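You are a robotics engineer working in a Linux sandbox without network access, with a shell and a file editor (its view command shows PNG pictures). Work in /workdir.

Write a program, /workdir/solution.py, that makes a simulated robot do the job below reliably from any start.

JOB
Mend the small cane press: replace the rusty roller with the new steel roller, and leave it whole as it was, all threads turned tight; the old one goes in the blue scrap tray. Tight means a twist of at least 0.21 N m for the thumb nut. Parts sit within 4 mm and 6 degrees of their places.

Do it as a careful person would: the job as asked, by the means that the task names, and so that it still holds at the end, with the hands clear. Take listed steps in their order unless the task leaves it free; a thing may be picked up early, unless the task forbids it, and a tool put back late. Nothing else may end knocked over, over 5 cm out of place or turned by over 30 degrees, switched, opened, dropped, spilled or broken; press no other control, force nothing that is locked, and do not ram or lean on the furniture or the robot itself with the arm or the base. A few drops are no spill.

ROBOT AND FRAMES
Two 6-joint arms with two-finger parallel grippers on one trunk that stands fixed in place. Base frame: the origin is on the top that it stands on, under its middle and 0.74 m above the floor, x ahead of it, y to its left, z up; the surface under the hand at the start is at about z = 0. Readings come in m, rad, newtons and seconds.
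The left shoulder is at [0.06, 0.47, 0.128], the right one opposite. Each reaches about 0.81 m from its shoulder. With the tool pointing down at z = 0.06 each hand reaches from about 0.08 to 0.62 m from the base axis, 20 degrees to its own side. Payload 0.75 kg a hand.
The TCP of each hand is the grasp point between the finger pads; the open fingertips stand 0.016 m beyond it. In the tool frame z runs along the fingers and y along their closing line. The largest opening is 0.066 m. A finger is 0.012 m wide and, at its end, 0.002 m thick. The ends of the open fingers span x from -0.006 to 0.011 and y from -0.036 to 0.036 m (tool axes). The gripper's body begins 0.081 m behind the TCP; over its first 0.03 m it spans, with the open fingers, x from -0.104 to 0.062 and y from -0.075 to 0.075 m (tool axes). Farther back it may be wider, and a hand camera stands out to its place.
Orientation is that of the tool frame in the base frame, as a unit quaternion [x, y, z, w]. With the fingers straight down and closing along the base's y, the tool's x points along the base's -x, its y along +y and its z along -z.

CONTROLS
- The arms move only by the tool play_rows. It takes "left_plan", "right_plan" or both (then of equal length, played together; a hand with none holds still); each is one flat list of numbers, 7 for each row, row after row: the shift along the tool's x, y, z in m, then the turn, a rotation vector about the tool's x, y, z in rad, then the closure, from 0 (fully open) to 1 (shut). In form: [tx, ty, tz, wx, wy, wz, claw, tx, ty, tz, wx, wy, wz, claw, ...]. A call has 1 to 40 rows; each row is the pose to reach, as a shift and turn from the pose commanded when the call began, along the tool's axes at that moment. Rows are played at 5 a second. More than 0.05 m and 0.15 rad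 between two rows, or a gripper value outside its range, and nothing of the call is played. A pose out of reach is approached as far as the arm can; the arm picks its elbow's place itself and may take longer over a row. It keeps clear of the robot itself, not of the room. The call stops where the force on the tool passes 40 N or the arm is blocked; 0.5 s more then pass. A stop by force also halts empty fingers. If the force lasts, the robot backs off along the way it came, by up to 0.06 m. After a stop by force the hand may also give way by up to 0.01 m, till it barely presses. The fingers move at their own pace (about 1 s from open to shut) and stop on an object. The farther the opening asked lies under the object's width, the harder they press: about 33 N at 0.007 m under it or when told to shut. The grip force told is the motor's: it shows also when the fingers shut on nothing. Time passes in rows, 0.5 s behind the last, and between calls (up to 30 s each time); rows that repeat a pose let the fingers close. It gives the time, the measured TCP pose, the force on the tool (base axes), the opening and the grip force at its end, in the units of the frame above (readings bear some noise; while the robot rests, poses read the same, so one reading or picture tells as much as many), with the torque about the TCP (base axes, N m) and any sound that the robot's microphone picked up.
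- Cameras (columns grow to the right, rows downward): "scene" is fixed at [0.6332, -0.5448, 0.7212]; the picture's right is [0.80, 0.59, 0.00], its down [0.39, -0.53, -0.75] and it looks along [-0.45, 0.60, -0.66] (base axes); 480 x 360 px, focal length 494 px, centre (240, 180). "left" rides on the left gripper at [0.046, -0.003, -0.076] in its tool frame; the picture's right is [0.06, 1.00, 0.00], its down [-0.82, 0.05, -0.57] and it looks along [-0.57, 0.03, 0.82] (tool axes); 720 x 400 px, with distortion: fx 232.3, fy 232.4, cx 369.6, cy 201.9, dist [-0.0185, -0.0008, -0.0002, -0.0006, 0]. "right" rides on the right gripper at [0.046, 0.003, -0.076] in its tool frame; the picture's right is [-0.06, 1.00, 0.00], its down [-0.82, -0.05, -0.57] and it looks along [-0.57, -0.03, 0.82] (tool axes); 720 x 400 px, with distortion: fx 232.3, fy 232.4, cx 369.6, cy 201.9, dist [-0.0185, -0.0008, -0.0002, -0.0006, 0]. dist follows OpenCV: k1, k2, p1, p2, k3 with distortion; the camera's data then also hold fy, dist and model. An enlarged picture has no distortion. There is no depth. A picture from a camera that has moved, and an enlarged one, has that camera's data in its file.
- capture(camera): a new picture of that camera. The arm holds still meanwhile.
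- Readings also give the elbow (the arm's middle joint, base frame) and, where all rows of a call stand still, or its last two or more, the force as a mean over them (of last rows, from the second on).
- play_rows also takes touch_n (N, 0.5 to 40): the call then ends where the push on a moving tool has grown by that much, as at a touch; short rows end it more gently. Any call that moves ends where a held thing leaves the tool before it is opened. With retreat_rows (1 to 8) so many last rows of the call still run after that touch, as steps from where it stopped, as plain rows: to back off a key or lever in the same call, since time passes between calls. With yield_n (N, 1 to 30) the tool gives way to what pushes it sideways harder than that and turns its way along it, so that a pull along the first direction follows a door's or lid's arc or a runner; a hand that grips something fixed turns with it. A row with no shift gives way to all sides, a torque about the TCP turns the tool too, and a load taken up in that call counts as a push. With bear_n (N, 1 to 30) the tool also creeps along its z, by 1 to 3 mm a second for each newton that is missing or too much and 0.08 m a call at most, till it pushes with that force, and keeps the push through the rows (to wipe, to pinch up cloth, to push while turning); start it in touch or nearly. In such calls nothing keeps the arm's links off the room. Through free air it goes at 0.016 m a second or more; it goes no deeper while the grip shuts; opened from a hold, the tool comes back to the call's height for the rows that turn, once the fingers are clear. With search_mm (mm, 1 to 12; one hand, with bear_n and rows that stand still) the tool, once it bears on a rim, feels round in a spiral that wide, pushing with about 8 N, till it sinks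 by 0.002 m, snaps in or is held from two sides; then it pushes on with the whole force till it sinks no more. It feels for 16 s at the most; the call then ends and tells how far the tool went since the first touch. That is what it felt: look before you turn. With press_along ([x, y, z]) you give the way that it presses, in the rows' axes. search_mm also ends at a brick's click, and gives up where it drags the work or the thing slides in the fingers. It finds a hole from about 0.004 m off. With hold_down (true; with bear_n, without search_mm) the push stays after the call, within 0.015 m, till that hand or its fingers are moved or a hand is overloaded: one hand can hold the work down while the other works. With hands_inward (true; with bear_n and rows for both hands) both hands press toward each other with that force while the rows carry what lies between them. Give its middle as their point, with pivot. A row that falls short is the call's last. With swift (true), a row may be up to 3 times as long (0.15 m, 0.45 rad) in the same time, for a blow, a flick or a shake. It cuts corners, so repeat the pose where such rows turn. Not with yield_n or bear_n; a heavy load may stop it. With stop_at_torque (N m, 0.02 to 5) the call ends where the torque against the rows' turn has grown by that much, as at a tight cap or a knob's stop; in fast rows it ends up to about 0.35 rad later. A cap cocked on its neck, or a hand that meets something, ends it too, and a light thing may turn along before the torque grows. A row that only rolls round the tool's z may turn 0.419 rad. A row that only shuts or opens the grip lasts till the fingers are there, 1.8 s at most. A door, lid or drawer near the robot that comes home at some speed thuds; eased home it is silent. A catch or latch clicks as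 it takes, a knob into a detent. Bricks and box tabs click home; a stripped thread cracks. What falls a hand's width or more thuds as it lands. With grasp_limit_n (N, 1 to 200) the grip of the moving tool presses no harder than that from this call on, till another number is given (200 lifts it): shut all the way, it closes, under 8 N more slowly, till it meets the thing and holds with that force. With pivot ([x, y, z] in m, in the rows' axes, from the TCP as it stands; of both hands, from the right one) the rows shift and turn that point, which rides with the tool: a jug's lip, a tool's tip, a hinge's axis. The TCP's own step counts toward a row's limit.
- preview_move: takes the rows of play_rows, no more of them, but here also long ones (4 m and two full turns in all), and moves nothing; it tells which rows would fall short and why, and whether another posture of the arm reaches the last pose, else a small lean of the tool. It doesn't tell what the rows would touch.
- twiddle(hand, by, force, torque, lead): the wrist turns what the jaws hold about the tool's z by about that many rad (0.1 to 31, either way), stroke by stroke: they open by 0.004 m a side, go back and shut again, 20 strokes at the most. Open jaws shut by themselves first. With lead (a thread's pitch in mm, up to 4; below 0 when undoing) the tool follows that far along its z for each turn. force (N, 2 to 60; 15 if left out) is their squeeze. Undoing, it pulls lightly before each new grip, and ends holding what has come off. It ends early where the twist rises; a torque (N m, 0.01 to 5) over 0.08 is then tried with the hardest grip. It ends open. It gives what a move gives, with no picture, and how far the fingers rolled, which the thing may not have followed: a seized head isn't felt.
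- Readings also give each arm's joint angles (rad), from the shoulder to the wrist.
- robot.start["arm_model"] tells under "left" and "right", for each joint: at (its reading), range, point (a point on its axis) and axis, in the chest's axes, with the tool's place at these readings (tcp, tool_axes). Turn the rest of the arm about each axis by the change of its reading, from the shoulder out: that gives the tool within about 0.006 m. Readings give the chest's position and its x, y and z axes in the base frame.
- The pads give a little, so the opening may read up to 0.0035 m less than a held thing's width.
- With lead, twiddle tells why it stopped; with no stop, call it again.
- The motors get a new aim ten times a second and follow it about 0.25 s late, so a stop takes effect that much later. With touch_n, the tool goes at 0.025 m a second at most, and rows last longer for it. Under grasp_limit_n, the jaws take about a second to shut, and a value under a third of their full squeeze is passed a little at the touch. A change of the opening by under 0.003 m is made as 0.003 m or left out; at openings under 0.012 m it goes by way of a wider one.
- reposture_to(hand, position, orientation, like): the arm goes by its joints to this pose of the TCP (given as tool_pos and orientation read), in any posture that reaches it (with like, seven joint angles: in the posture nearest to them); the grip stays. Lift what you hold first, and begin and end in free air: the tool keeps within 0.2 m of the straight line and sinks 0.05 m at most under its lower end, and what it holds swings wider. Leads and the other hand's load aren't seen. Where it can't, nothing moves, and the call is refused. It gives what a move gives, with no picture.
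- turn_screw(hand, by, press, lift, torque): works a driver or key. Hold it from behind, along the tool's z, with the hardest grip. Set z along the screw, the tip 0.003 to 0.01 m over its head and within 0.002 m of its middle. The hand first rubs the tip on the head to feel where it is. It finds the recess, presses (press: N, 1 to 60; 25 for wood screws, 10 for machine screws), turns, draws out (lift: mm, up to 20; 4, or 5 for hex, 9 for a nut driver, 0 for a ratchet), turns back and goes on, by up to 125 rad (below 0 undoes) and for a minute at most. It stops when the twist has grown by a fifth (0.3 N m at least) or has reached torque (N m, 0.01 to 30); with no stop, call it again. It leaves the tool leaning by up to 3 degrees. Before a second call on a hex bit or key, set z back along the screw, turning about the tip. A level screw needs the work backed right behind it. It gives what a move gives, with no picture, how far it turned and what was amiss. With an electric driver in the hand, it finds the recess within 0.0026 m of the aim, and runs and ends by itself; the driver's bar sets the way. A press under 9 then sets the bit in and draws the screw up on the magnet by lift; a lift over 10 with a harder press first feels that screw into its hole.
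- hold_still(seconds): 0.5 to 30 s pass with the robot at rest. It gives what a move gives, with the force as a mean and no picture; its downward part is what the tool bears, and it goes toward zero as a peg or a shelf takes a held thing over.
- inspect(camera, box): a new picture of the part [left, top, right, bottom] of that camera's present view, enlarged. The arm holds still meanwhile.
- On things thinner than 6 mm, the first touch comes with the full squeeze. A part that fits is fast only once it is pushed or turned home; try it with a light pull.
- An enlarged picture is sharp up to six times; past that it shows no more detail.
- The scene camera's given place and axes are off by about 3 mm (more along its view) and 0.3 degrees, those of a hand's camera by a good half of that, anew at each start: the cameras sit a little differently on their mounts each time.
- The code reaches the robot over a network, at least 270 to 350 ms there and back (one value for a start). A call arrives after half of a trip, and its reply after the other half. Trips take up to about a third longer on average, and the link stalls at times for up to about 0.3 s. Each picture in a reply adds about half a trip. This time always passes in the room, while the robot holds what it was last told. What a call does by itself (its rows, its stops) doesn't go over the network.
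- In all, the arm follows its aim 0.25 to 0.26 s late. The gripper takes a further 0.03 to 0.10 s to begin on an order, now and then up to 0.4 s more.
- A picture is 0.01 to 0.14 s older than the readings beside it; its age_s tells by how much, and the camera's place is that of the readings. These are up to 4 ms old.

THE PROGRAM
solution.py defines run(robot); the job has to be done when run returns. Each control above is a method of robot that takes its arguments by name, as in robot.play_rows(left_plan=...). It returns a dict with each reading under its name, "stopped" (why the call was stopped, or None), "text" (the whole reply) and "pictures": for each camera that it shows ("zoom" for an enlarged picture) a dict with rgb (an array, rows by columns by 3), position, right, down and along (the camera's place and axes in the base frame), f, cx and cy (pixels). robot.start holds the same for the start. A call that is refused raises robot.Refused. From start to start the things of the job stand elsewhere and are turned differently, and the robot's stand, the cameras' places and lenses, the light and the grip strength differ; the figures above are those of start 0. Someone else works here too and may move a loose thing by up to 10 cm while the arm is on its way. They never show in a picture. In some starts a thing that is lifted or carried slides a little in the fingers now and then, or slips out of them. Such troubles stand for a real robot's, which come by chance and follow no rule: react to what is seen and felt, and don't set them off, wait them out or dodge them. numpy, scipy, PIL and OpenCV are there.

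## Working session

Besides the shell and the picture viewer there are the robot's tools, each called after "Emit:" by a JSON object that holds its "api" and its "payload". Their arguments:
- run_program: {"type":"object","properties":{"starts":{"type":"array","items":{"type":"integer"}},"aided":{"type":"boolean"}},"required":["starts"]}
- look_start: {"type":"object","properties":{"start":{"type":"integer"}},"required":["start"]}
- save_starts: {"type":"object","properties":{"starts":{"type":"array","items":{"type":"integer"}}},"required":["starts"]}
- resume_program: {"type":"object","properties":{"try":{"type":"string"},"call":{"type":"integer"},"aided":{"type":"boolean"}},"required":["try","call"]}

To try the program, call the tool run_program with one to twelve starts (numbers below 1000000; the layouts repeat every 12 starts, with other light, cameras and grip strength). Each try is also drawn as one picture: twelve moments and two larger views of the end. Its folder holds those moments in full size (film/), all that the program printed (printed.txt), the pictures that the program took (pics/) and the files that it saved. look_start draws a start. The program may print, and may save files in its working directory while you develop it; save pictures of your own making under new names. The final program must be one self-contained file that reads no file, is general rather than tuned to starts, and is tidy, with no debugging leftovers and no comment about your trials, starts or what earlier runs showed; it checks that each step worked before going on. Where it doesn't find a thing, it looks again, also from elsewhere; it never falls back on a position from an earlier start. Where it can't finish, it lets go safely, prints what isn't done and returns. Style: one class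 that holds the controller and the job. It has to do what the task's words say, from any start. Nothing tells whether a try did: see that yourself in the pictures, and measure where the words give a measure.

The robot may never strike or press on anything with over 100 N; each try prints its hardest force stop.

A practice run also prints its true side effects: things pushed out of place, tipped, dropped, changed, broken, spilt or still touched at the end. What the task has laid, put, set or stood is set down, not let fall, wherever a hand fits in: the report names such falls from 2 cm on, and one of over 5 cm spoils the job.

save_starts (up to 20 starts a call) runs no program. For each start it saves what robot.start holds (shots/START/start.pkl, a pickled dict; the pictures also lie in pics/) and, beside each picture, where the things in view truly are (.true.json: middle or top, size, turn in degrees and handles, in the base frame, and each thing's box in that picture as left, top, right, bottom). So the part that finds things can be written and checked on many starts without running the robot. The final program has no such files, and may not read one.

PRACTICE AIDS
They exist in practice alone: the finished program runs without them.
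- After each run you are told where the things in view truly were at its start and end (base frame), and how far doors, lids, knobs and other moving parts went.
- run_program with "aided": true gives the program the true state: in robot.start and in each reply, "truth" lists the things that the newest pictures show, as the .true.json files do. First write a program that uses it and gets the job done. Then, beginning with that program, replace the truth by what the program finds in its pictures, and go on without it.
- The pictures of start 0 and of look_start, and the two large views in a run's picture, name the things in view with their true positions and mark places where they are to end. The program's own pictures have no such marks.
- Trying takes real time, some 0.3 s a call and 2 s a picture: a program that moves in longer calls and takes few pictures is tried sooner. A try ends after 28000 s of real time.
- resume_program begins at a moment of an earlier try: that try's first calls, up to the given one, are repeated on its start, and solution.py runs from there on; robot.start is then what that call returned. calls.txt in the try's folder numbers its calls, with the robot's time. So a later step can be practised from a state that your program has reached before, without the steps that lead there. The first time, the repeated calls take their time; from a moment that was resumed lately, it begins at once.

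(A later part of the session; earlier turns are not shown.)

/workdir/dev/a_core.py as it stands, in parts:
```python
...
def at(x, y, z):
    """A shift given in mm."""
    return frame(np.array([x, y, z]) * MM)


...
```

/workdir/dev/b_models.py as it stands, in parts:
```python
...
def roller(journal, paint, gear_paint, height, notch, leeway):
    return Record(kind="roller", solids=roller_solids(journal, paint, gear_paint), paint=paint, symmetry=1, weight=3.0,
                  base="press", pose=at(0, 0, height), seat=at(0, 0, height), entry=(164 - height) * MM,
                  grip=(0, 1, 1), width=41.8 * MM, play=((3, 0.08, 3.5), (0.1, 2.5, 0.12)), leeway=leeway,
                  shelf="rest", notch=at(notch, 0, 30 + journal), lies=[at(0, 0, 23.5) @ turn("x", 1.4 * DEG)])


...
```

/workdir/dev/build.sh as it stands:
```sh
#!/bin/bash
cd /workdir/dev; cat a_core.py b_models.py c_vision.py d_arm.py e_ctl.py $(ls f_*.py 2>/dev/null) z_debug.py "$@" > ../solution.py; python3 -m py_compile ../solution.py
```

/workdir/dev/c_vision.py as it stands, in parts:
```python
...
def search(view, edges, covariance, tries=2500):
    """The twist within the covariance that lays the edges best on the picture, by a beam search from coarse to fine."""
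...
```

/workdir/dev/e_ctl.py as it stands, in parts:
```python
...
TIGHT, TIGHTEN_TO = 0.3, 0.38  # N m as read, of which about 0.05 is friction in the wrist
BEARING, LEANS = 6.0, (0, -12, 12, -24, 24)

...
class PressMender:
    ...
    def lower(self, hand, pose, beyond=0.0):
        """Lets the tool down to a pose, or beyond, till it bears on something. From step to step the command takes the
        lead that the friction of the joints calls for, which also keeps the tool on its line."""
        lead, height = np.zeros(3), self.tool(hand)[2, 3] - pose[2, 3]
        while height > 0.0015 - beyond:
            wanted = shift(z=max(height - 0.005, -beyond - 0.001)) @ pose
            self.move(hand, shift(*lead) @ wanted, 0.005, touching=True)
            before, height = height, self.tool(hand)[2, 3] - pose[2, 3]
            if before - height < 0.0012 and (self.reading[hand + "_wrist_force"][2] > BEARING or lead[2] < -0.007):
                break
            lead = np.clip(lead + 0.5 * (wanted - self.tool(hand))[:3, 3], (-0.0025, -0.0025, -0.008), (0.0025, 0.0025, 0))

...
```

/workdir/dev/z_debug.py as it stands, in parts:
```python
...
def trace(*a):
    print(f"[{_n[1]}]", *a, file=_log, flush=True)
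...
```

View /workdir/runs/017_start15/film.png

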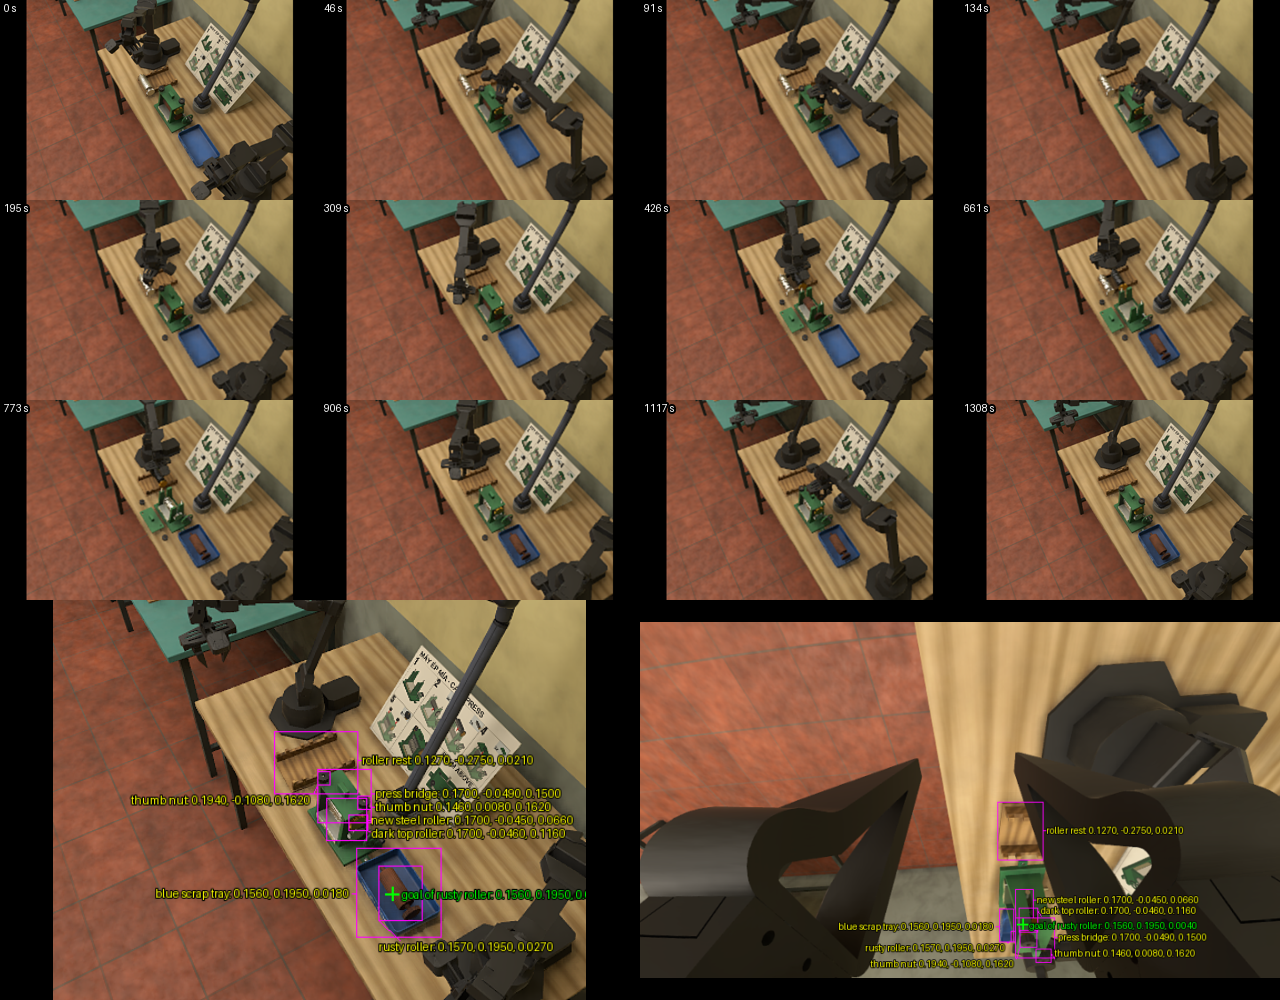

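```bash
cd /workdir/runs && awk -F'[][]' '$2>=255 && $2<=304' 017_start15/trace.txt | cut -c1-190 | sed 's/  */ /g'
```

```text
[255] sight right rest fit 0.71 paint 0.88 len 2140 at [ -41.1 -223.6 0.3] yaw -3.2 off [ 0.1 0.4 -0.2] [-0. -0. -0.] T[ -43 -225 21]/87/0
[256] sight right new roller fit 0.83 paint 0.46 len 759 at [ 36.6 -228.5 37.3] yaw -3.1 off [-0. -0.9 0.5] [ 0. -0. 0.] T[ 36 -225 36]/87/0
[257] play right 1 to [ 36.6 -227.5 81.3] miss [ 0.2 -0.8 -0.4] [ 0.3 -0.2 -0.4] F [-0.6, -0.1, 3.9] gap 64.0 at [ 37.4 -227.8 81.7]
[258] play right 8 to [ 36.6 -227.5 38.3] miss [-1. 0.6 1.6] [ 0.2 -0.2 0. ] F [1.4, 0.8, 5.0] gap 64.0 at [ 36.1 -226.5 36.7]
[260] play right 5 to [ 36.3 -226.9 66.4] miss [2. 1.7 2.3] [-0.5 0.5 -0.1] F [0.5, 1.6, -13.6] gap 41.5 at [ 34.5 -228.8 64.1]
[261] play right 15 to [ 34.5 -228.8 204.1] miss [-0.8 -0. 0.5] [ 0.1 -0. 0.2] F [0.9, 1.5, -12.6] gap 41.5 at [ 34.6 -228.1 203.6]
[262] held new roller fit 0.86 n 5 change [-0. 0.1 -0.1] [ 0. -0.1 0.2] now [ 0.5 0.1 -2.1] tilt 0.1 at [ 34.3 -229.7 204.9] T[ 34 -226 204]/86/0
[262] checkpoint new roller on right t=555 cpu 52
[263] play right 3 to [ 34.5 -228.2 235. ] miss [1.6 1.2 0.4] [ 0. -0. -0.] F [1.3, 2.8, -11.5] gap 41.5 at [ 33.2 -229.8 234.6]
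[264] play right 9 to [ 90.4 -37.8 235. ] miss [-4.5 -0. 3.4] [-0.1 0.7 -0.1] F [-5.1, -12.5, -12.1] gap 41.5 at [ 90.4 -33.3 231.6]
[265] press right ok fit 0.87 len 733 change [ 0. -0.1 -0.4] [-0. -0.2 -0. ]
[266] play right 4 to [ 0.1 1.5 235. ] miss [1.2 0.9 6.6] [ 0.5 1. -0. ] F [-0.5, -6.0, -10.1] gap 41.5 at [ -0.8 0.3 228.4]
[267] play right 4 to [ 0.1 1.5 178.9] miss [ 1.2 -2.8 -1.1] [0.4 0.3 0.1] F [3.2, 14.2, -2.3] gap 41.5 at [ 3. 0.3 180. ]
[268] held new roller fit 0.84 n 5 change [ 0. -0. 0.] [ 0. -0. -0.] now [ 0.6 0.1 -2. ] tilt 0.1 at [ 2.5 -1.6 180.4] T[ 3 2 179]/90/1
[269] play right 2 to [ 0.1 1.6 168. ] miss [ 0.8 -2.5 -3.2] [ 0.4 -0.3 -0.2] F [0.2, -1.7, -2.5] gap 41.5 at [ 2.6 0.8 171.2]
[270] play right 1 to [ 0.1 1.6 168. ] miss [ 0.8 -2.2 -2.8] [ 0.3 -0.2 0.2] F [-0.1, -1.7, -3.0] gap 41.5 at [ 2.3 0.8 170.8]
[271] play right 1 to [ 0.1 1.6 168. ] miss [ 0.8 -2. -2.4] [ 0.2 -0.2 -0.1] F [-0.3, -2.4, -3.1] gap 41.5 at [ 2.1 0.8 170.4]
[272] play right 1 to [ 0.1 1.6 168. ] miss [ 0.2 -1.7 -0.5] [ 0.2 -0.3 -0.1] F [1.9, 2.8, -0.9] gap 41.5 at [ 1.8 1.4 168.5]
[273] play right 1 to [ 0.1 1.6 168. ] miss [ 0.3 -0.9 -1.7] [ 0.2 -0.2 0.4] F [-3.7, -13.2, -9.7] gap 41.5 at [ 1. 1.3 169.7]
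[274] play right 1 to [ 0.1 1.6 168. ] miss [-0.2 -0.5 -2. ] [ 0.2 -0.2 0.2] F [-2.5, -12.9, -10.5] gap 41.5 at [ 0.6 1.8 170. ]
[275] play right 2 to [ 0.1 1.6 165. ] miss [ 0.1 -0.3 -1.4] [ 0.1 -0.2 -0.2] F [0.0, -1.3, -3.2] gap 41.5 at [ 0.4 1.5 166.4]
[276] play right 2 to [ -0.1 1.6 160.7] miss [ 0.1 -0.2 -3.1] [ 0.1 -0.2 -0.2] F [1.5, 0.8, -0.9] gap 41.5 at [ 0.2 1.5 163.8]
[277] play right 2 to [ -0.1 1.6 156.9] miss [-1.3 -0.4 -3.6] [ 0.1 -0.4 -0.2] F [-0.3, 0.9, -0.6] gap 41.5 at [ 0.3 2.9 160.5]
[278] play right 2 to [ -0.2 0.9 152.7] miss [-1.4 -0.2 -2.2] [ 0.1 -0.2 -0.2] F [1.5, 1.8, -0.5] gap 41.5 at [ -0. 2.3 154.9]
[279] play right 2 to [ -0.1 0.6 148.5] miss [-0.6 0.4 -2.4] [ 0. -0.2 0.1] F [0.1, 1.3, -0.4] gap 41.5 at [ -0.5 1.1 150.9]
[280] held new roller fit 0.86 n 5 change [-0. 0. -0.] [0. 0.1 0. ] now [ 0.5 0.1 -2. ] tilt 0.0 at [ -0.8 -0.6 151.9] T[ -1 3 151]/90/0
[281] play right 2 to [ 0.1 1.5 145.8] miss [-0.8 -0.2 -3.6] [ 0.2 -0.4 0. ] F [-0.5, 0.9, -1.3] gap 41.5 at [ 0.3 2.3 149.5]
[282] play right 2 to [ -0. 1.2 142.7] miss [-1.2 -1.5 -2.2] [ 0.1 -0.3 0. ] F [0.9, 1.3, 0.2] gap 41.5 at [ 1.5 2.3 144.9]
[283] play right 2 to [ -0.7 0.8 137.9] miss [-1.1 -2. -1.3] [ 0.1 -0.2 0.1] F [0.5, 1.4, -1.1] gap 41.5 at [ 1.3 1.9 139.2]
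[284] play right 2 to [ -1.3 0.6 132.5] miss [-1.3 -0.2 -2.9] [ 0.1 -0.2 -0. ] F [-0.3, 1.6, -0.9] gap 41.5 at [ -1.2 2. 135.4]
[285] play right 2 to [ -0.7 0.4 128.1] miss [-1.2 -0.9 -2.8] [ 0.2 -0.4 0.2] F [0.3, 1.0, -1.3] gap 41.5 at [ 0.1 1.6 130.9]
[286] play right 2 to [ -0.7 0.4 123.4] miss [-0.4 -0.9 -1.7] [ 0.1 -0.2 0.2] F [-0.1, 1.4, -0.6] gap 41.5 at [ 0.2 0.8 125.1]
[287] play right 2 to [ -0.8 0.8 118. ] miss [ 0.2 -0.7 -3.1] [ 0.2 -0.4 0.2] F [1.8, 1.3, -0.8] gap 41.5 at [ -0. 0.6 121.1]
[288] play right 2 to [ -0.7 1.2 113.5] miss [-0.9 -1.1 -3.8] [ 0.2 -0.4 0.2] F [-1.1, 1.9, -0.8] gap 41.5 at [ 0.4 2.2 117.2]
[289] play right 2 to [ -0.9 0.9 109. ] miss [-1.7 -1.3 -3.7] [ 0.2 -0.4 0. ] F [1.1, 0.7, 0.1] gap 41.5 at [ 0.4 2.6 112.7]
[290] play right 2 to [ -1. 0.4 104.3] miss [-1.1 -0.7 -3.4] [ 0.1 -0.2 0. ] F [0.5, 0.8, -0.7] gap 41.5 at [ -0.3 1.5 107.7]
[291] play right 2 to [-0.8 0.4 99.3] miss [-1.6 -0.5 -2.9] [ 0.2 -0.4 0. ] F [2.2, 1.1, 0.0] gap 41.5 at [ -0.4 2. 102.2]
[292] play right 2 to [-0.6 0.2 94. ] miss [-0.8 -0.9 -3. ] [ 0.1 -0.2 0.1] F [-0.8, -0.3, -1.5] gap 41.5 at [ 0.3 0.9 97. ]
[293] play right 2 to [-0.7 0.5 88.9] miss [-0.8 -1.3 -4. ] [ 0.1 -0.5 0.1] F [0.8, 1.5, -2.2] gap 41.5 at [ 0.6 1.3 92.9]
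[294] play right 2 to [-1. 0.6 84.4] miss [-0.8 -1.3 -3.3] [ 0.1 -0.4 0.1] F [0.1, 2.1, -1.4] gap 41.5 at [ 0.4 1.5 87.7]
[295] play right 2 to [-1.1 0.7 79.3] miss [-1.3 -1.7 -3.5] [ 0.1 -0.5 -0.1] F [0.9, 1.4, -0.8] gap 41.5 at [ 0.6 2. 82.8]
[296] play right 2 to [-1.4 0.5 74.3] miss [-2. -1.9 -4.1] [ 0.1 -0.5 -0.1] F [0.3, -0.2, 2.0] gap 41.5 at [ 0.5 2.5 78.4]
[297] play right 2 to [-1.6 -0. 69.6] miss [-2. -2.2 -5.5] [ 0.1 -0.5 0.1] F [0.6, -1.7, 2.7] gap 41.3 at [ 0.6 2. 75.1]
[298] play right 3 to [-1.9 -0.2 65.5] miss [-2.3 -2.5 -8. ] [ 0.3 -0.7 -0.1] F [1.5, 2.7, 13.7] gap 41.3 at [ 0.6 2.1 73.5]
[299] play right 3 to [-2.1 -0.5 62.2] miss [ -2.6 -2.8 -11.3] [ 0.3 -1. -0.1] F [0.4, 1.9, 16.3] gap 41.3 at [ 0.7 2.1 73.5]
[300] held new roller fit 0.83 n 5 change [ 0.4 0. -0.7] [ 0. -4.6 0. ] now [ 1.1 0.1 -2.7] tilt 4.6 at [ 0.4 -0. 74.9] T[ 0 3 74]/90/6
[301] ended new roller 8.9 [ 0.4 -0. 74.9] T[ 0 3 74]/90/6
[301] SETBACK the new roller does not go down to its place T[ 0 3 74]/90/6
[301] checkpoint setback t=615 cpu 58
[303] play right 18 to [ 0.7 2.1 210. ] miss [-0.1 -1.2 2.5] [-0.1 -0. 0.1] F [0.2, 0.8, -10.9] gap 41.3 at [ 1.9 2.2 207.6]
[304] held new roller fit 0.82 n 5 change [ 0.1 -0. -0.1] [-0. 0. 0.2] now [ 1.1 0.1 -2.9] tilt 4.6 at [ 2. 0.3 209.5] T[ 2 4 209]/90/6
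```

```bash
cd /workdir/runs && python3 - <<'E'
import re,glob,numpy as np
np.set_printoptions(precision=2,suppress=True)
for name in ('new roller','top roller','rusty roller','bridge'):
    d=[]
    for f in glob.glob('01[67]_*/trace.txt'):
        for l in open(f):
            m=re.search(r'held %s .* at \[(.*?)\] T\[(.*?)\]'%name,l)
            if m:
                a=np.array(m.group(1).split(),float); t=np.array(m.group(2).split(),float)
                if np.abs(a[:2]).max()<8 and a[2]<215: d.append(t-a-(0,3*(name!='bridge'),0))
    d=np.array(d); print(name,len(d),d.mean(0),d.std(0))
E
grep -h "ended new roller\|ended top roller" 01[67]_*/trace.txt | grep -E "T\[ *-?[01] " | sed 's/  */ /g' | cut -d' ' -f3- | sort | head -40
```

```text
new roller 12 [ 0.    0.83 -1.13] [0.36 0.38 0.4 ]
top roller 12 [ 0.07  0.8  -0.62] [0.28 0.3  0.46]
rusty roller 4 [-0.07 -0.15 -0.37] [0.28 0.53 0.55]
bridge 8 [ 0.05 -0.    0.13] [0.35 0.36 0.44]
new roller 1.0 [ 0.1 0.7 67. ] T[ 0 5 66]/90/1
new roller 1.2 [ 0.3 0.5 67.2] T[ 0 5 66]/90/1
new roller 1.3 [ 0.6 1.4 67.3] T[ 0 5 66]/90/1
new roller 3.0 [-0.2 -0.2 69. ] T[ 0 4 68]/90/1
new roller 8.9 [ 0.4 -0. 74.9] T[ 0 3 74]/90/6
top roller -0.0 [ 0.5 0.8 116. ] T[ 0 5 116]/90/60
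top roller -0.2 [ 0. 0.7 115.8] T[ 0 4 116]/90/0
top roller 0.1 [ 0.3 0.6 116.1] T[ 0 5 116]/90/1
top roller 0.7 [ -0. 0.8 116.7] T[ 0 4 116]/90/57
```

```bash
cd /workdir/runs && awk -F'[][]' '$2>=296 && $2<=309' 017_start19/trace.txt | cut -c1-190 | sed 's/  */ /g'; echo; awk -F'[][]' '$2>=291 && $2<=302' 017_start12/trace.txt | cut -c1-190 | sed 's/  */ /g'; echo;  awk -F'[][]' '$2>=180 && $2<=205' 017_start15/trace.txt | cut -c1-190 | sed 's/  */ /g'
```

```text
[296] play right 3 to [-0.9 0.4 88.8] miss [-0.3 -1.4 -4.3] [ 0.3 -0.7 0. ] F [0.2, -0.9, -2.0] gap 42.0 at [ 0.5 0.7 93.1]
[297] play right 2 to [-1.1 0.4 83.5] miss [-0.5 -1.3 -4.9] [ 0.4 -0.8 -0. ] F [0.0, 1.6, -0.9] gap 42.0 at [ 0.2 0.8 88.5]
[298] play right 2 to [-1.1 0.2 78.7] miss [-1. -1.4 -5.7] [ 0.4 -0.8 -0. ] F [-0.3, 0.5, -0.1] gap 42.0 at [ 0.2 1.3 84.4]
[299] play right 3 to [-1.2 -0.1 74.1] miss [-0.8 -1.1 -5.6] [ 0.3 -0.7 -0.1] F [1.3, -1.1, -1.5] gap 42.0 at [-0.1 0.7 79.7]
[300] play right 3 to [-1.1 -0.1 69.3] miss [-1.4 -1.1 -5.8] [ 0.4 -0.8 0.1] F [1.2, 1.9, -1.6] gap 42.0 at [ 0. 1.2 75.2]
[301] play right 3 to [-1. -0.5 64.5] miss [-0.7 -1.1 -5.1] [ 0.5 -0.8 -0.1] F [1.5, 2.4, -0.3] gap 42.0 at [ 0.1 0.3 69.6]
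[302] play right 3 to [-1. -0.3 59.3] miss [ -0.7 -0.9 -10.4] [ 0.4 -0.8 -0.1] F [0.4, -2.1, 6.8] gap 42.0 at [-0. 0.4 69.6]
[303] ended new roller 3.0 [-0.2 -0.2 69. ] T[ 0 4 68]/90/1
[306] play right 12 to [ 1.4 -0.3 210. ] miss [ 2.2 0.4 -9.6] [ 0.3 -1.2 0.1] F [-2.7, -14.9, -6.5] gap 60.1 at [ 0.9 -2.6 219.6]
[307] press right ok fit 0.78 len 2130 change [0. 0.1 0. ] [ 0. -0. -0.1]
[308] sight right new roller fit 0.82 paint 0.52 len 378 at [ 0. -0.4 66.7] yaw -0.2 off [ 0. -0.4 0.7] [ 0.6 -0. -0.1] T[ 0 4 66]/90/2
[308] checkpoint new roller on press t=649 cpu 57

[291] play right 2 to [-0.8 0.8 81. ] miss [-0.4 -1.4 -4.9] [ 0.3 -0.3 0.1] F [0.5, 1.4, -0.9] gap 42.2 at [ 0.6 1.1 85.9]
[292] play right 2 to [-1.1 0.9 76.2] miss [-0.3 -0.9 -3.9] [ 0.4 -0.4 -0.1] F [1.4, 2.6, -0.8] gap 42.2 at [-0.2 1.2 80.1]
[293] play right 2 to [-0.9 0.9 70.8] miss [-0.6 -0.8 -4.8] [ 0.4 -0.6 -0.1] F [1.2, 2.8, -0.7] gap 42.2 at [-0.1 1.5 75.6]
[294] play right 2 to [-0.8 0.8 66. ] miss [-0.8 -0.8 -4.8] [ 0.5 -0.3 -0.1] F [0.8, -0.5, -1.1] gap 42.2 at [ 0. 1.6 70.9]
[295] play right 2 to [-0.8 0.6 61.2] miss [-1.2 -0.9 -6.8] [ 0.4 -0.4 -0.1] F [0.1, 3.3, 5.7] gap 42.2 at [ 0.1 1.8 68. ]
[296] play right 3 to [-0.8 0.4 57.2] miss [ -1.7 -1. -10.6] [ 0.5 -0.5 -0.1] F [1.9, 11.3, 15.2] gap 42.2 at [ 0.2 2. 67.9]
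[297] ended new roller 1.0 [ 0.1 0.7 67. ] T[ 0 5 66]/90/1
[300] play right 12 to [ 0.5 2. 208.1] miss [ 0.3 1.1 -9.3] [ 0.4 -0.9 0.1] F [-5.7, -17.2, -8.1] gap 60.2 at [ -0.8 1.6 217.4]
[301] press right ok fit 0.76 len 2186 change [-0.2 0. -0. ] [-0. -0. -0.]
[302] sight right new roller fit 0.77 paint 0.55 len 391 at [-0.1 0.6 66.6] yaw -0.4 off [-0.1 0.6 0.6] [-0.1 0. 0. ] T[ 0 5 66]/90/1
[302] checkpoint new roller on press t=657 cpu 59

[180] play right 8 to [ -0. 1. 117.] miss [-0.4 -0.9 -0.1] [0.3 0.2 0.2] F [0.7, 2.4, 4.7] gap 63.6 at [ 0.9 1.4 117.1]
[182] play right 5 to [ 0.2 1.1 146. ] miss [ 1.1 -0. 11.5] [-0.3 1. 0.1] F [1.2, 4.9, -12.9] gap 41.9 at [ 0.2 -0.1 134.6]
[183] play right 8 to [ 0.2 -0.1 210. ] miss [-0.6 0.3 4.2] [-0.3 0.7 -0.2] F [0.2, 0.6, -11.2] gap 41.9 at [ -0.1 0.4 205.8]
[184] held top roller fit 0.86 n 5 change [0.5 0. 0.3] [-0. -0.7 -0.2] now [ 0.5 0. -0.6] tilt 0.7 at [ -0.2 -1.3 205.4] T[ 0 3 205]/90/1
[184] checkpoint top roller on right t=394 cpu 38
[185] play right 2 to [ -0.1 0.2 235. ] miss [ 0.4 -0.1 -1.8] [ 0.1 -0.2 0.1] F [-2.6, -14.3, -12.6] gap 41.9 at [ 0. -0.1 236.8]
[186] play right 11 to [ 45.9 -267.4 235. ] miss [ 2.7 0.8 -3.1] [ 0. -1.4 -0.4] F [6.3, 7.0, -2.1] gap 41.9 at [ 44.9 -270.1 238.1]
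[187] sight right rest fit 0.86 paint 0.98 len 1056 at [ -40.8 -224.6 0.9] yaw -3.2 off [ 0.9 -1. 0.9] [-0.1 -0.2 0. ] T[ -43 -226 21]/87/0
[188] play right 4 to [ -40.7 -223.1 235. ] miss [-1.1 -1.8 1.9] [-0.1 0.5 0.3] F [-0.7, -6.9, -11.3] gap 41.9 at [ -38.9 -222.1 233.1]
[189] play right 11 to [ -40.7 -223.1 69.3] miss [-1.3 1. -0. ] [0.2 0.4 0.1] F [-1.6, 0.2, 0.0] gap 41.9 at [ -41.6 -221.7 69.3]
[190] held top roller fit 0.70 n 5 change [ 0. -0.2 -0.2] [0. 0.3 0. ] now [ 0.6 -0.1 -0.8] tilt 0.4 at [ -41.5 -223.4 68.8] T[ -43 -219 68]/86/1
[191] play right 2 to [ -40.9 -223.1 58.1] miss [-1.9 -0.1 -1. ] [0.2 0.1 0.2] F [-0.2, 0.4, 0.9] gap 41.9 at [ -40.7 -221.2 59. ]
[192] play right 1 to [ -40.9 -223.1 58.1] miss [-1.7 -0.6 -1.9] [ 0.4 -0.6 -0.3] F [3.5, 8.9, -6.4] gap 41.9 at [ -40.2 -221.4 59.9]
[193] play right 1 to [ -40.9 -223.1 58.1] miss [1.1 0.1 2.1] [-0. 0.3 -0.3] F [1.1, 0.0, 0.2] gap 41.9 at [ -41.1 -224.2 55.9]
[194] play right 2 to [ -40.9 -223.1 50.9] miss [-0.9 -1.1 -0.6] [-0.1 -0.2 0.1] F [-0.4, -0.2, 0.2] gap 41.9 at [ -39.7 -222.3 51.5]
[195] play right 2 to [ -41.4 -223.5 46.2] miss [-1.2 -1.5 -1.1] [-0. -0.3 0.1] F [1.4, 0.6, 0.7] gap 41.9 at [ -39.9 -222.4 47.3]
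[196] play right 2 to [ -41.9 -223.8 41.6] miss [-0.4 -1.6 -1.1] [ 0.1 -0.6 0.1] F [-0.2, 0.2, 3.4] gap 41.9 at [ -40.3 -223.5 42.7]
[197] play right 2 to [ -42.2 -223.6 36.8] miss [-0.7 -1.7 -4. ] [ 0.2 -0.7 -0.1] F [0.3, -3.5, 19.4] gap 41.7 at [ -40.4 -223. 40.8]
[198] play right 2 to [ -42.4 -223.7 33.4] miss [-2.3 -2.3 -6.2] [ 0.4 -1. 0.1] F [-1.7, -9.8, 25.7] gap 41.2 at [ -40. -221.5 39.6]
[199] play right 3 to [ -42.8 -224.5 30.2] miss [-3.7 -2.2 -7. ] [ 0.6 -1.5 0.1] F [0.0, -6.7, 25.8] gap 40.0 at [ -40.4 -220.9 37.2]
[200] play right 3 to [ -43. -225.6 28.4] miss [-5.1 -2.4 -8.1] [ 0.8 -1.5 -0.1] F [-1.4, -7.0, 26.4] gap 40.0 at [ -40.3 -220.6 36.5]
[201] ended top roller -2.6 [ -40.3 -222.1 36.3] T[ -41 -219 41]/86/9
[204] play right 12 to [ -40.3 -220.1 176.7] miss [ 1.4 0.5 -2.6] [ 0.4 -1. -0.3] F [0.9, 1.4, -6.4] gap 59.9 at [ -41. -221.5 179.3]
[205] sight right rest fit 0.66 paint 0.79 len 2673 at [ -41.6 -223.9 0.6] yaw -3.2 off [-0.8 0.7 -0.3] [-0.1 -0.4 0.1] T[ -43 -225 21]/87/0
```

```bash
cd /workdir/dev && cat > edit.py <<'E'
def sub(f,a,b):
    f='/workdir/dev/'+f
    s=open(f).read(); assert s.count(a)==1,(f,a,s.count(a)); open(f,'w').write(s.replace(a,b))
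E
python3 - <<'E'
import sys; sys.path.insert(0,'/workdir/dev')
from edit import sub
sub('e_ctl.py','''            if before - height < 0.0012 and (self.reading[hand + "_wrist_force"][2] > BEARING or lead[2] < -0.007):
                break
''','''            push, stalled = self.reading[hand + "_wrist_force"][2], before - height < 0.0012
            if push > BEARING or stalled and (push > 0.6 * BEARING or lead[2] < -0.007):
                break
''')
sub('d_arm.py','BEARING, LEANS = 6.0,','BEARING, LEANS = 14.0,')
sub('b_models.py','pose=at(0, 0, height), seat=at(0, 0, height)','pose=at(0, 0, height), seat=at(0, -0.7, height)')
E
./build.sh x_none.py && echo ok; rm -f KEEP
```

```text
ok
Traceback (most recent call last):
  File "<stdin>", line 9, in <module>
  File "/workdir/dev/edit.py", line 3, in sub
    s=open(f).read(); assert s.count(a)==1,(f,a,s.count(a)); open(f,'w').write(s.replace(a,b))
                             ^^^^^^^^^^^^^
AssertionError: ('/workdir/dev/d_arm.py', 'BEARING, LEANS = 6.0,', 0)
```

Emit:
{"api": "run_program", "payload": {"starts": [13,14,16,17,20,21,22,23,24,27,30,31], "aided": true}}

```text
start 13: the program ran to its end; ended at 1372 s after 630 calls; force stops 0; side effects: none; picture: runs/018_start13/film.png
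truly, at the start (base frame, m): new steel roller middle [0.227, -0.327, 0.036], turned 62.0 degrees; dark top roller middle [0.17, -0.047, 0.116], turned 90.0 degrees; press bridge middle [0.17, -0.05, 0.15], turned 90.0 degrees; thumb nut middle [0.194, -0.108, 0.162], turned 90.0 degrees; thumb nut middle [0.146, 0.008, 0.162], turned 90.0 degrees; rusty roller middle [0.17, -0.047, 0.066], turned 90.0 degrees; blue scrap tray inside top [0.15, 0.248, 0.004], turned 114.0 degrees; roller rest middle [0.155, -0.295, 0.021], turned 62.0 degrees; blue scrap tray middle [0.15, 0.248, 0.018], turned 114.0 degrees
truly, at the end (base frame, m): new steel roller middle [0.17, -0.046, 0.066], turned 90.0 degrees; dark top roller middle [0.17, -0.046, 0.116], turned 90.0 degrees; press bridge middle [0.17, -0.05, 0.15], turned 90.0 degrees; thumb nut middle [0.194, -0.108, 0.162], turned 25.0 degrees; thumb nut middle [0.146, 0.008, 0.162], turned 48.0 degrees; rusty roller middle [0.147, 0.247, 0.027], turned 114.0 degrees; blue scrap tray inside top [0.15, 0.248, 0.004], turned 114.0 degrees; roller rest middle [0.155, -0.295, 0.021], turned 62.0 degrees; blue scrap tray middle [0.15, 0.248, 0.018], turned 114.0 degrees
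The press is mended and the rusty roller lies in the scrap tray.

start 14: the program ran to its end; ended at 1142 s after 489 calls; force stops 0; side effects: none; picture: runs/018_start14/film.png
truly, at the start (base frame, m): new steel roller middle [0.112, -0.22, 0.036], turned 96.0 degrees; dark top roller middle [0.17, 0.003, 0.116], turned 90.0 degrees; press bridge middle [0.17, 0.0, 0.15], turned 90.0 degrees; thumb nut middle [0.194, -0.058, 0.162], turned 90.0 degrees; thumb nut middle [0.146, 0.058, 0.162], turned 90.0 degrees; rusty roller middle [0.17, 0.003, 0.066], turned 90.0 degrees; blue scrap tray inside top [0.22, 0.292, 0.004], turned 83.0 degrees; blue scrap tray middle [0.22, 0.292, 0.018], turned 83.0 degrees; roller rest middle [0.035, -0.234, 0.021], turned 96.0 degrees
truly, at the end (base frame, m): new steel roller middle [0.17, 0.005, 0.066], turned 90.0 degrees; dark top roller middle [0.17, 0.004, 0.116], turned 90.0 degrees; press bridge middle [0.17, 0.0, 0.15], turned 90.0 degrees; thumb nut middle [0.194, -0.058, 0.162], turned 26.0 degrees; thumb nut middle [0.146, 0.058, 0.162], turned 18.0 degrees; rusty roller middle [0.222, 0.292, 0.027], turned 83.0 degrees; blue scrap tray inside top [0.22, 0.292, 0.004], turned 83.0 degrees; blue scrap tray middle [0.22, 0.292, 0.018], turned 83.0 degrees
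The press is mended and the rusty roller lies in the scrap tray.

start 16: the program ran to its end; ended at 1209 s after 529 calls; force stops 0; side effects: none; picture: runs/018_start16/film.png
truly, at the start (base frame, m): new steel roller middle [0.225, -0.237, 0.036], turned 86.0 degrees; dark top roller middle [0.17, -0.047, 0.116], turned 90.0 degrees; press bridge middle [0.17, -0.05, 0.15], turned 90.0 degrees; thumb nut middle [0.194, -0.108, 0.162], turned 90.0 degrees; thumb nut middle [0.146, 0.008, 0.162], turned 90.0 degrees; rusty roller middle [0.17, -0.047, 0.066], turned 90.0 degrees; blue scrap tray inside top [0.223, 0.211, 0.004], turned 92.0 degrees; roller rest middle [0.146, -0.237, 0.021], turned 86.0 degrees; blue scrap tray middle [0.223, 0.211, 0.018], turned 92.0 degrees
truly, at the end (base frame, m): new steel roller middle [0.17, -0.045, 0.066], turned 90.0 degrees; dark top roller middle [0.17, -0.046, 0.116], turned 90.0 degrees; press bridge middle [0.17, -0.051, 0.15], turned 90.0 degrees; thumb nut middle [0.194, -0.108, 0.162], turned 25.0 degrees; thumb nut middle [0.146, 0.008, 0.162], turned 17.0 degrees; rusty roller middle [0.225, 0.212, 0.027], turned 91.0 degrees; blue scrap tray inside top [0.223, 0.211, 0.004], turned 92.0 degrees; blue scrap tray middle [0.223, 0.211, 0.018], turned 92.0 degrees; roller rest middle [0.145, -0.237, 0.021], turned 86.0 degrees
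The press is mended and the rusty roller lies in the scrap tray.

start 17: the program ran to its end; ended at 875 s after 429 calls; force stops 0; side effects: none; picture: runs/018_start17/film.png
truly, at the start (base frame, m): new steel roller middle [0.144, -0.251, 0.036], turned 93.0 degrees; dark top roller middle [0.17, -0.047, 0.116], turned 90.0 degrees; press bridge middle [0.17, -0.05, 0.15], turned 90.0 degrees; thumb nut middle [0.194, -0.108, 0.162], turned 90.0 degrees; thumb nut middle [0.146, 0.008, 0.162], turned 90.0 degrees; rusty roller middle [0.17, -0.047, 0.066], turned 90.0 degrees; blue scrap tray inside top [0.229, 0.263, 0.004], turned 105.0 degrees; blue scrap tray middle [0.229, 0.263, 0.018], turned 105.0 degrees; roller rest middle [0.067, -0.261, 0.021], turned 93.0 degrees
truly, at the end (base frame, m): new steel roller middle [0.17, -0.046, 0.066], turned 90.0 degrees; dark top roller middle [0.17, -0.046, 0.116], turned 90.0 degrees; press bridge middle [0.295, -0.052, 0.026], turned 90.0 degrees; thumb nut middle [0.27, -0.179, 0.012], turned 30.0 degrees; thumb nut middle [0.273, 0.075, 0.012], turned 30.0 degrees; rusty roller middle [0.229, 0.264, 0.027], turned 104.0 degrees; blue scrap tray inside top [0.229, 0.263, 0.004], turned 105.0 degrees; roller rest middle [0.067, -0.262, 0.021], turned 93.0 degrees; blue scrap tray middle [0.229, 0.263, 0.018], turned 105.0 degrees
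Gave up because the right hand cannot reach [ 0.29 -0.06  0.17]. Not done: bridge to the press, front nut to the press, back nut to the press

start 20: the program ran to its end; ended at 1228 s after 547 calls; force stops 0; side effects: none; picture: runs/018_start20/film.png
truly, at the start (base frame, m): new steel roller middle [0.276, -0.288, 0.036], turned 89.0 degrees; dark top roller middle [0.17, -0.047, 0.116], turned 90.0 degrees; press bridge middle [0.17, -0.05, 0.15], turned 90.0 degrees; thumb nut middle [0.194, -0.108, 0.162], turned 90.0 degrees; thumb nut middle [0.146, 0.008, 0.162], turned 90.0 degrees; rusty roller middle [0.17, -0.047, 0.066], turned 90.0 degrees; blue scrap tray inside top [0.119, 0.22, 0.004], turned 72.0 degrees; roller rest middle [0.198, -0.293, 0.021], turned 89.0 degrees; blue scrap tray middle [0.119, 0.22, 0.018], turned 72.0 degrees
truly, at the end (base frame, m): new steel roller middle [0.17, -0.045, 0.066], turned 90.0 degrees; dark top roller middle [0.17, -0.045, 0.116], turned 90.0 degrees; press bridge middle [0.171, -0.049, 0.15], turned 90.0 degrees; thumb nut middle [0.194, -0.108, 0.162], turned 56.0 degrees; thumb nut middle [0.146, 0.008, 0.162], turned -41.0 degrees; rusty roller middle [0.122, 0.22, 0.027], turned 72.0 degrees; roller rest middle [0.197, -0.293, 0.021], turned 89.0 degrees; blue scrap tray middle [0.119, 0.22, 0.018], turned 72.0 degrees
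The press is mended and the rusty roller lies in the scrap tray.

start 21: the program ran to its end; ended at 1197 s after 509 calls; force stops 0; side effects: none; picture: runs/018_start21/film.png
truly, at the start (base frame, m): new steel roller middle [0.222, -0.238, 0.036], turned 83.0 degrees; dark top roller middle [0.22, -0.047, 0.116], turned 90.0 degrees; press bridge middle [0.22, -0.05, 0.15], turned 90.0 degrees; thumb nut middle [0.244, -0.108, 0.162], turned 90.0 degrees; thumb nut middle [0.196, 0.008, 0.162], turned 90.0 degrees; rusty roller middle [0.22, -0.047, 0.066], turned 90.0 degrees; blue scrap tray inside top [0.122, 0.238, 0.004], turned 89.0 degrees; roller rest middle [0.144, -0.234, 0.021], turned 83.0 degrees; blue scrap tray middle [0.122, 0.238, 0.018], turned 89.0 degrees
truly, at the end (base frame, m): new steel roller middle [0.22, -0.046, 0.066], turned 90.0 degrees; dark top roller middle [0.22, -0.046, 0.116], turned 90.0 degrees; press bridge middle [0.22, -0.051, 0.15], turned 90.0 degrees; thumb nut middle [0.244, -0.108, 0.162], turned 26.0 degrees; thumb nut middle [0.196, 0.008, 0.162], turned 63.0 degrees; rusty roller middle [0.123, 0.239, 0.027], turned 89.0 degrees; blue scrap tray inside top [0.122, 0.238, 0.004], turned 89.0 degrees; blue scrap tray middle [0.122, 0.238, 0.018], turned 89.0 degrees; roller rest middle [0.143, -0.234, 0.021], turned 83.0 degrees
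The press is mended and the rusty roller lies in the scrap tray.

start 22: the program ran to its end; ended at 1135 s after 511 calls; force stops 0; side effects: none; picture: runs/018_start22/film.png
truly, at the start (base frame, m): new steel roller middle [0.238, -0.248, 0.036], turned 89.0 degrees; dark top roller middle [0.17, -0.047, 0.116], turned 90.0 degrees; press bridge middle [0.17, -0.05, 0.15], turned 90.0 degrees; thumb nut middle [0.194, -0.108, 0.162], turned 90.0 degrees; thumb nut middle [0.146, 0.008, 0.162], turned 90.0 degrees; rusty roller middle [0.17, -0.047, 0.066], turned 90.0 degrees; blue scrap tray inside top [0.157, 0.248, 0.004], turned 68.0 degrees; roller rest middle [0.16, -0.251, 0.021], turned 89.0 degrees; blue scrap tray middle [0.157, 0.248, 0.018], turned 68.0 degrees
truly, at the end (base frame, m): new steel roller middle [0.17, -0.048, 0.066], turned 90.0 degrees; dark top roller middle [0.17, -0.046, 0.116], turned 90.0 degrees; press bridge middle [0.17, -0.051, 0.15], turned 90.0 degrees; thumb nut middle [0.194, -0.108, 0.162], turned 25.0 degrees; thumb nut middle [0.146, 0.008, 0.162], turned 17.0 degrees; rusty roller middle [0.155, 0.248, 0.027], turned 68.0 degrees; blue scrap tray inside top [0.157, 0.248, 0.004], turned 68.0 degrees; blue scrap tray middle [0.157, 0.248, 0.018], turned 68.0 degrees; roller rest middle [0.16, -0.253, 0.021], turned 88.0 degrees
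The press is mended and the rusty roller lies in the scrap tray.

start 23: the program ran to its end; ended at 1153 s after 516 calls; force stops 0; side effects: none; picture: runs/018_start23/film.png
truly, at the start (base frame, m): new steel roller middle [0.3, -0.291, 0.036], turned 77.0 degrees; dark top roller middle [0.22, 0.003, 0.116], turned 90.0 degrees; press bridge middle [0.22, 0.0, 0.15], turned 90.0 degrees; thumb nut middle [0.244, -0.058, 0.162], turned 90.0 degrees; thumb nut middle [0.196, 0.058, 0.162], turned 90.0 degrees; rusty roller middle [0.22, 0.003, 0.066], turned 90.0 degrees; blue scrap tray inside top [0.257, 0.271, 0.004], turned 86.0 degrees; blue scrap tray middle [0.257, 0.271, 0.018], turned 86.0 degrees; roller rest middle [0.223, -0.278, 0.021], turned 77.0 degrees
truly, at the end (base frame, m): new steel roller middle [0.22, 0.002, 0.066], turned 90.0 degrees; dark top roller middle [0.22, 0.004, 0.116], turned 90.0 degrees; press bridge middle [0.22, -0.001, 0.15], turned 90.0 degrees; thumb nut middle [0.244, -0.058, 0.162], turned 25.0 degrees; thumb nut middle [0.196, 0.058, 0.162], turned 47.0 degrees; rusty roller middle [0.259, 0.271, 0.027], turned 86.0 degrees; blue scrap tray inside top [0.257, 0.271, 0.004], turned 86.0 degrees; blue scrap tray middle [0.257, 0.271, 0.018], turned 86.0 degrees; roller rest middle [0.223, -0.278, 0.021], turned 77.0 degrees
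The press is mended and the rusty roller lies in the scrap tray.

start 24: the program ran to its end; ended at 1267 s after 546 calls; force stops 0; side effects: none; picture: runs/018_start24/film.png
truly, at the start (base frame, m): new steel roller middle [0.174, -0.241, 0.036], turned 66.0 degrees; dark top roller middle [0.22, 0.003, 0.116], turned 90.0 degrees; press bridge middle [0.22, 0.0, 0.15], turned 90.0 degrees; thumb nut middle [0.244, -0.058, 0.162], turned 90.0 degrees; thumb nut middle [0.196, 0.058, 0.162], turned 90.0 degrees; rusty roller middle [0.22, 0.003, 0.066], turned 90.0 degrees; blue scrap tray inside top [0.196, 0.25, 0.004], turned 90.0 degrees; blue scrap tray middle [0.196, 0.25, 0.018], turned 90.0 degrees; roller rest middle [0.1, -0.215, 0.021], turned 66.0 degrees
truly, at the end (base frame, m): new steel roller middle [0.22, 0.005, 0.066], turned 90.0 degrees; dark top roller middle [0.22, 0.004, 0.116], turned 90.0 degrees; press bridge middle [0.22, -0.001, 0.15], turned 90.0 degrees; thumb nut middle [0.244, -0.058, 0.162], turned 9.0 degrees; thumb nut middle [0.196, 0.058, 0.162], turned 137.0 degrees; rusty roller middle [0.199, 0.25, 0.027], turned 89.0 degrees; blue scrap tray inside top [0.196, 0.25, 0.004], turned 90.0 degrees; blue scrap tray middle [0.196, 0.25, 0.018], turned 90.0 degrees
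The press is mended and the rusty roller lies in the scrap tray.

start 27: the program ran to its end; ended at 1152 s after 511 calls; force stops 0; side effects: none; picture: runs/018_start27/film.png
truly, at the start (base frame, m): new steel roller middle [0.206, -0.275, 0.036], turned 87.0 degrees; dark top roller middle [0.17, -0.047, 0.116], turned 90.0 degrees; press bridge middle [0.17, -0.05, 0.15], turned 90.0 degrees; thumb nut middle [0.194, -0.108, 0.162], turned 90.0 degrees; thumb nut middle [0.146, 0.008, 0.162], turned 90.0 degrees; rusty roller middle [0.17, -0.047, 0.066], turned 90.0 degrees; blue scrap tray inside top [0.156, 0.195, 0.004], turned 88.0 degrees; roller rest middle [0.127, -0.276, 0.021], turned 87.0 degrees; blue scrap tray middle [0.156, 0.195, 0.018], turned 88.0 degrees
truly, at the end (base frame, m): new steel roller middle [0.17, -0.045, 0.066], turned 90.0 degrees; dark top roller middle [0.17, -0.046, 0.116], turned 90.0 degrees; press bridge middle [0.17, -0.05, 0.15], turned 90.0 degrees; thumb nut middle [0.194, -0.108, 0.162], turned 25.0 degrees; thumb nut middle [0.146, 0.008, 0.162], turned 19.0 degrees; rusty roller middle [0.155, 0.196, 0.027], turned 88.0 degrees; blue scrap tray inside top [0.156, 0.195, 0.004], turned 88.0 degrees; roller rest middle [0.127, -0.276, 0.021], turned 87.0 degrees
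The press is mended and the rusty roller lies in the scrap tray.

start 30: the program ran to its end; ended at 1196 s after 531 calls; force stops 0; side effects: none; picture: runs/018_start30/film.png
truly, at the start (base frame, m): new steel roller middle [0.319, -0.171, 0.036], turned 101.0 degrees; dark top roller middle [0.22, 0.004, 0.116], turned 90.0 degrees; press bridge middle [0.22, 0.0, 0.15], turned 90.0 degrees; thumb nut middle [0.244, -0.058, 0.162], turned 90.0 degrees; thumb nut middle [0.196, 0.058, 0.162], turned 90.0 degrees; rusty roller middle [0.22, 0.004, 0.066], turned 90.0 degrees; blue scrap tray inside top [0.158, 0.259, 0.004], turned 107.0 degrees; blue scrap tray middle [0.158, 0.259, 0.018], turned 107.0 degrees; roller rest middle [0.244, -0.191, 0.021], turned 101.0 degrees
truly, at the end (base frame, m): new steel roller middle [0.22, 0.003, 0.066], turned 90.0 degrees; dark top roller middle [0.22, 0.004, 0.116], turned 90.0 degrees; press bridge middle [0.22, 0.0, 0.15], turned 90.0 degrees; thumb nut middle [0.244, -0.058, 0.162], turned 24.0 degrees; thumb nut middle [0.196, 0.058, 0.162], turned 49.0 degrees; rusty roller middle [0.161, 0.259, 0.027], turned 106.0 degrees; blue scrap tray inside top [0.158, 0.259, 0.004], turned 107.0 degrees; blue scrap tray middle [0.158, 0.259, 0.018], turned 107.0 degrees; roller rest middle [0.243, -0.192, 0.021], turned 101.0 degrees
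The press is mended and the rusty roller lies in the scrap tray.

start 31: the program ran to its end; ended at 1176 s after 534 calls; force stops 0; side effects: none; picture: runs/018_start31/film.png
truly, at the start (base frame, m): new steel roller middle [0.25, -0.265, 0.036], turned 74.0 degrees; dark top roller middle [0.17, 0.003, 0.116], turned 90.0 degrees; press bridge middle [0.17, 0.0, 0.15], turned 90.0 degrees; thumb nut middle [0.194, -0.058, 0.162], turned 90.0 degrees; thumb nut middle [0.146, 0.058, 0.162], turned 90.0 degrees; rusty roller middle [0.17, 0.003, 0.066], turned 90.0 degrees; blue scrap tray inside top [0.209, 0.265, 0.004], turned 85.0 degrees; blue scrap tray middle [0.209, 0.265, 0.018], turned 85.0 degrees; roller rest middle [0.174, -0.248, 0.021], turned 74.0 degrees
truly, at the end (base frame, m): new steel roller middle [0.17, 0.004, 0.066], turned 90.0 degrees; dark top roller middle [0.17, 0.003, 0.116], turned 90.0 degrees; press bridge middle [0.171, -0.001, 0.15], turned 90.0 degrees; thumb nut middle [0.194, -0.058, 0.162], turned 24.0 degrees; thumb nut middle [0.146, 0.058, 0.162], turned 17.0 degrees; rusty roller middle [0.211, 0.265, 0.027], turned 85.0 degrees; blue scrap tray inside top [0.209, 0.265, 0.004], turned 85.0 degrees; blue scrap tray middle [0.209, 0.265, 0.018], turned 85.0 degrees; roller rest middle [0.173, -0.248, 0.021], turned 74.0 degrees
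The press is mended and the rusty roller lies in the scrap tray.
```

```bash
cd /workdir/dev && grep -n "BEARING" *.py | grep -v "^t[0-9]"; grep -n "seat=at(0" b_models.py; cd ../runs; for d in 018_*; do echo "== $d"; grep -E "SETBACK|REJECTED|NOT FOUND" $d/trace.txt | cut -c1-150 | sed 's/  */ /g' | head -8; done
```

```text
e_ctl.py:10:BEARING, LEANS = 6.0, (0, -12, 12, -24, 24)
e_ctl.py:234:            if push > BEARING or stalled and (push > 0.6 * BEARING or lead[2] < -0.007):
89:                  base="press", pose=at(0, 0, height), seat=at(0, 0, height), entry=(164 - height) * MM,
96:                  base="press", pose=at(0, 0, 150), seat=at(0, 0, 150), entry=27 * MM,
== 018_start13
[283] SETBACK the new roller does not go down to its place T[ 0 4 70]/90/2
[320] SETBACK the new roller does not go down to its place T[ 0 4 70]/90/1
[354] SETBACK the new roller does not go down to its place T[ 0 4 69]/90/0
== 018_start14
== 018_start16
== 018_start17
[379] SETBACK the bridge does not go down to its place T[ 1 24 172]/89/8
[393] SETBACK the right hand cannot reach [ 0.29 -0.07 0.17] T[125 -2 26]/90/0
[395] SETBACK in recover the right hand cannot reach [ 0.29 -0.07 0.17]
[397] SETBACK in recover the right hand cannot reach [ 0.29 -0.07 0.17]
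[399] SETBACK in recover the right hand cannot reach [ 0.29 -0.07 0.17]
[401] SETBACK in recover the right hand cannot reach [ 0.29 -0.07 0.17]
[403] SETBACK in recover the right hand cannot reach [ 0.29 -0.06 0.17]
[405] SETBACK in recover the right hand cannot reach [ 0.29 -0.06 0.17]
== 018_start20
[448] sight left back nut REJECTED fit 0.01 paint 0.00 len 546 at [ 97.5 131.6 1.9] yaw 121.8 off [ 1.3 0.7 -0. ] [-0. -0. 1.1] T[ 24 -58 162]/5
[448] SETBACK the back nut is not where it was T[ 24 -58 162]/56/0 T[89 42 12]/59/0
== 018_start21
== 018_start22
== 018_start23
== 018_start24
== 018_start27
== 018_start30
== 018_start31
```

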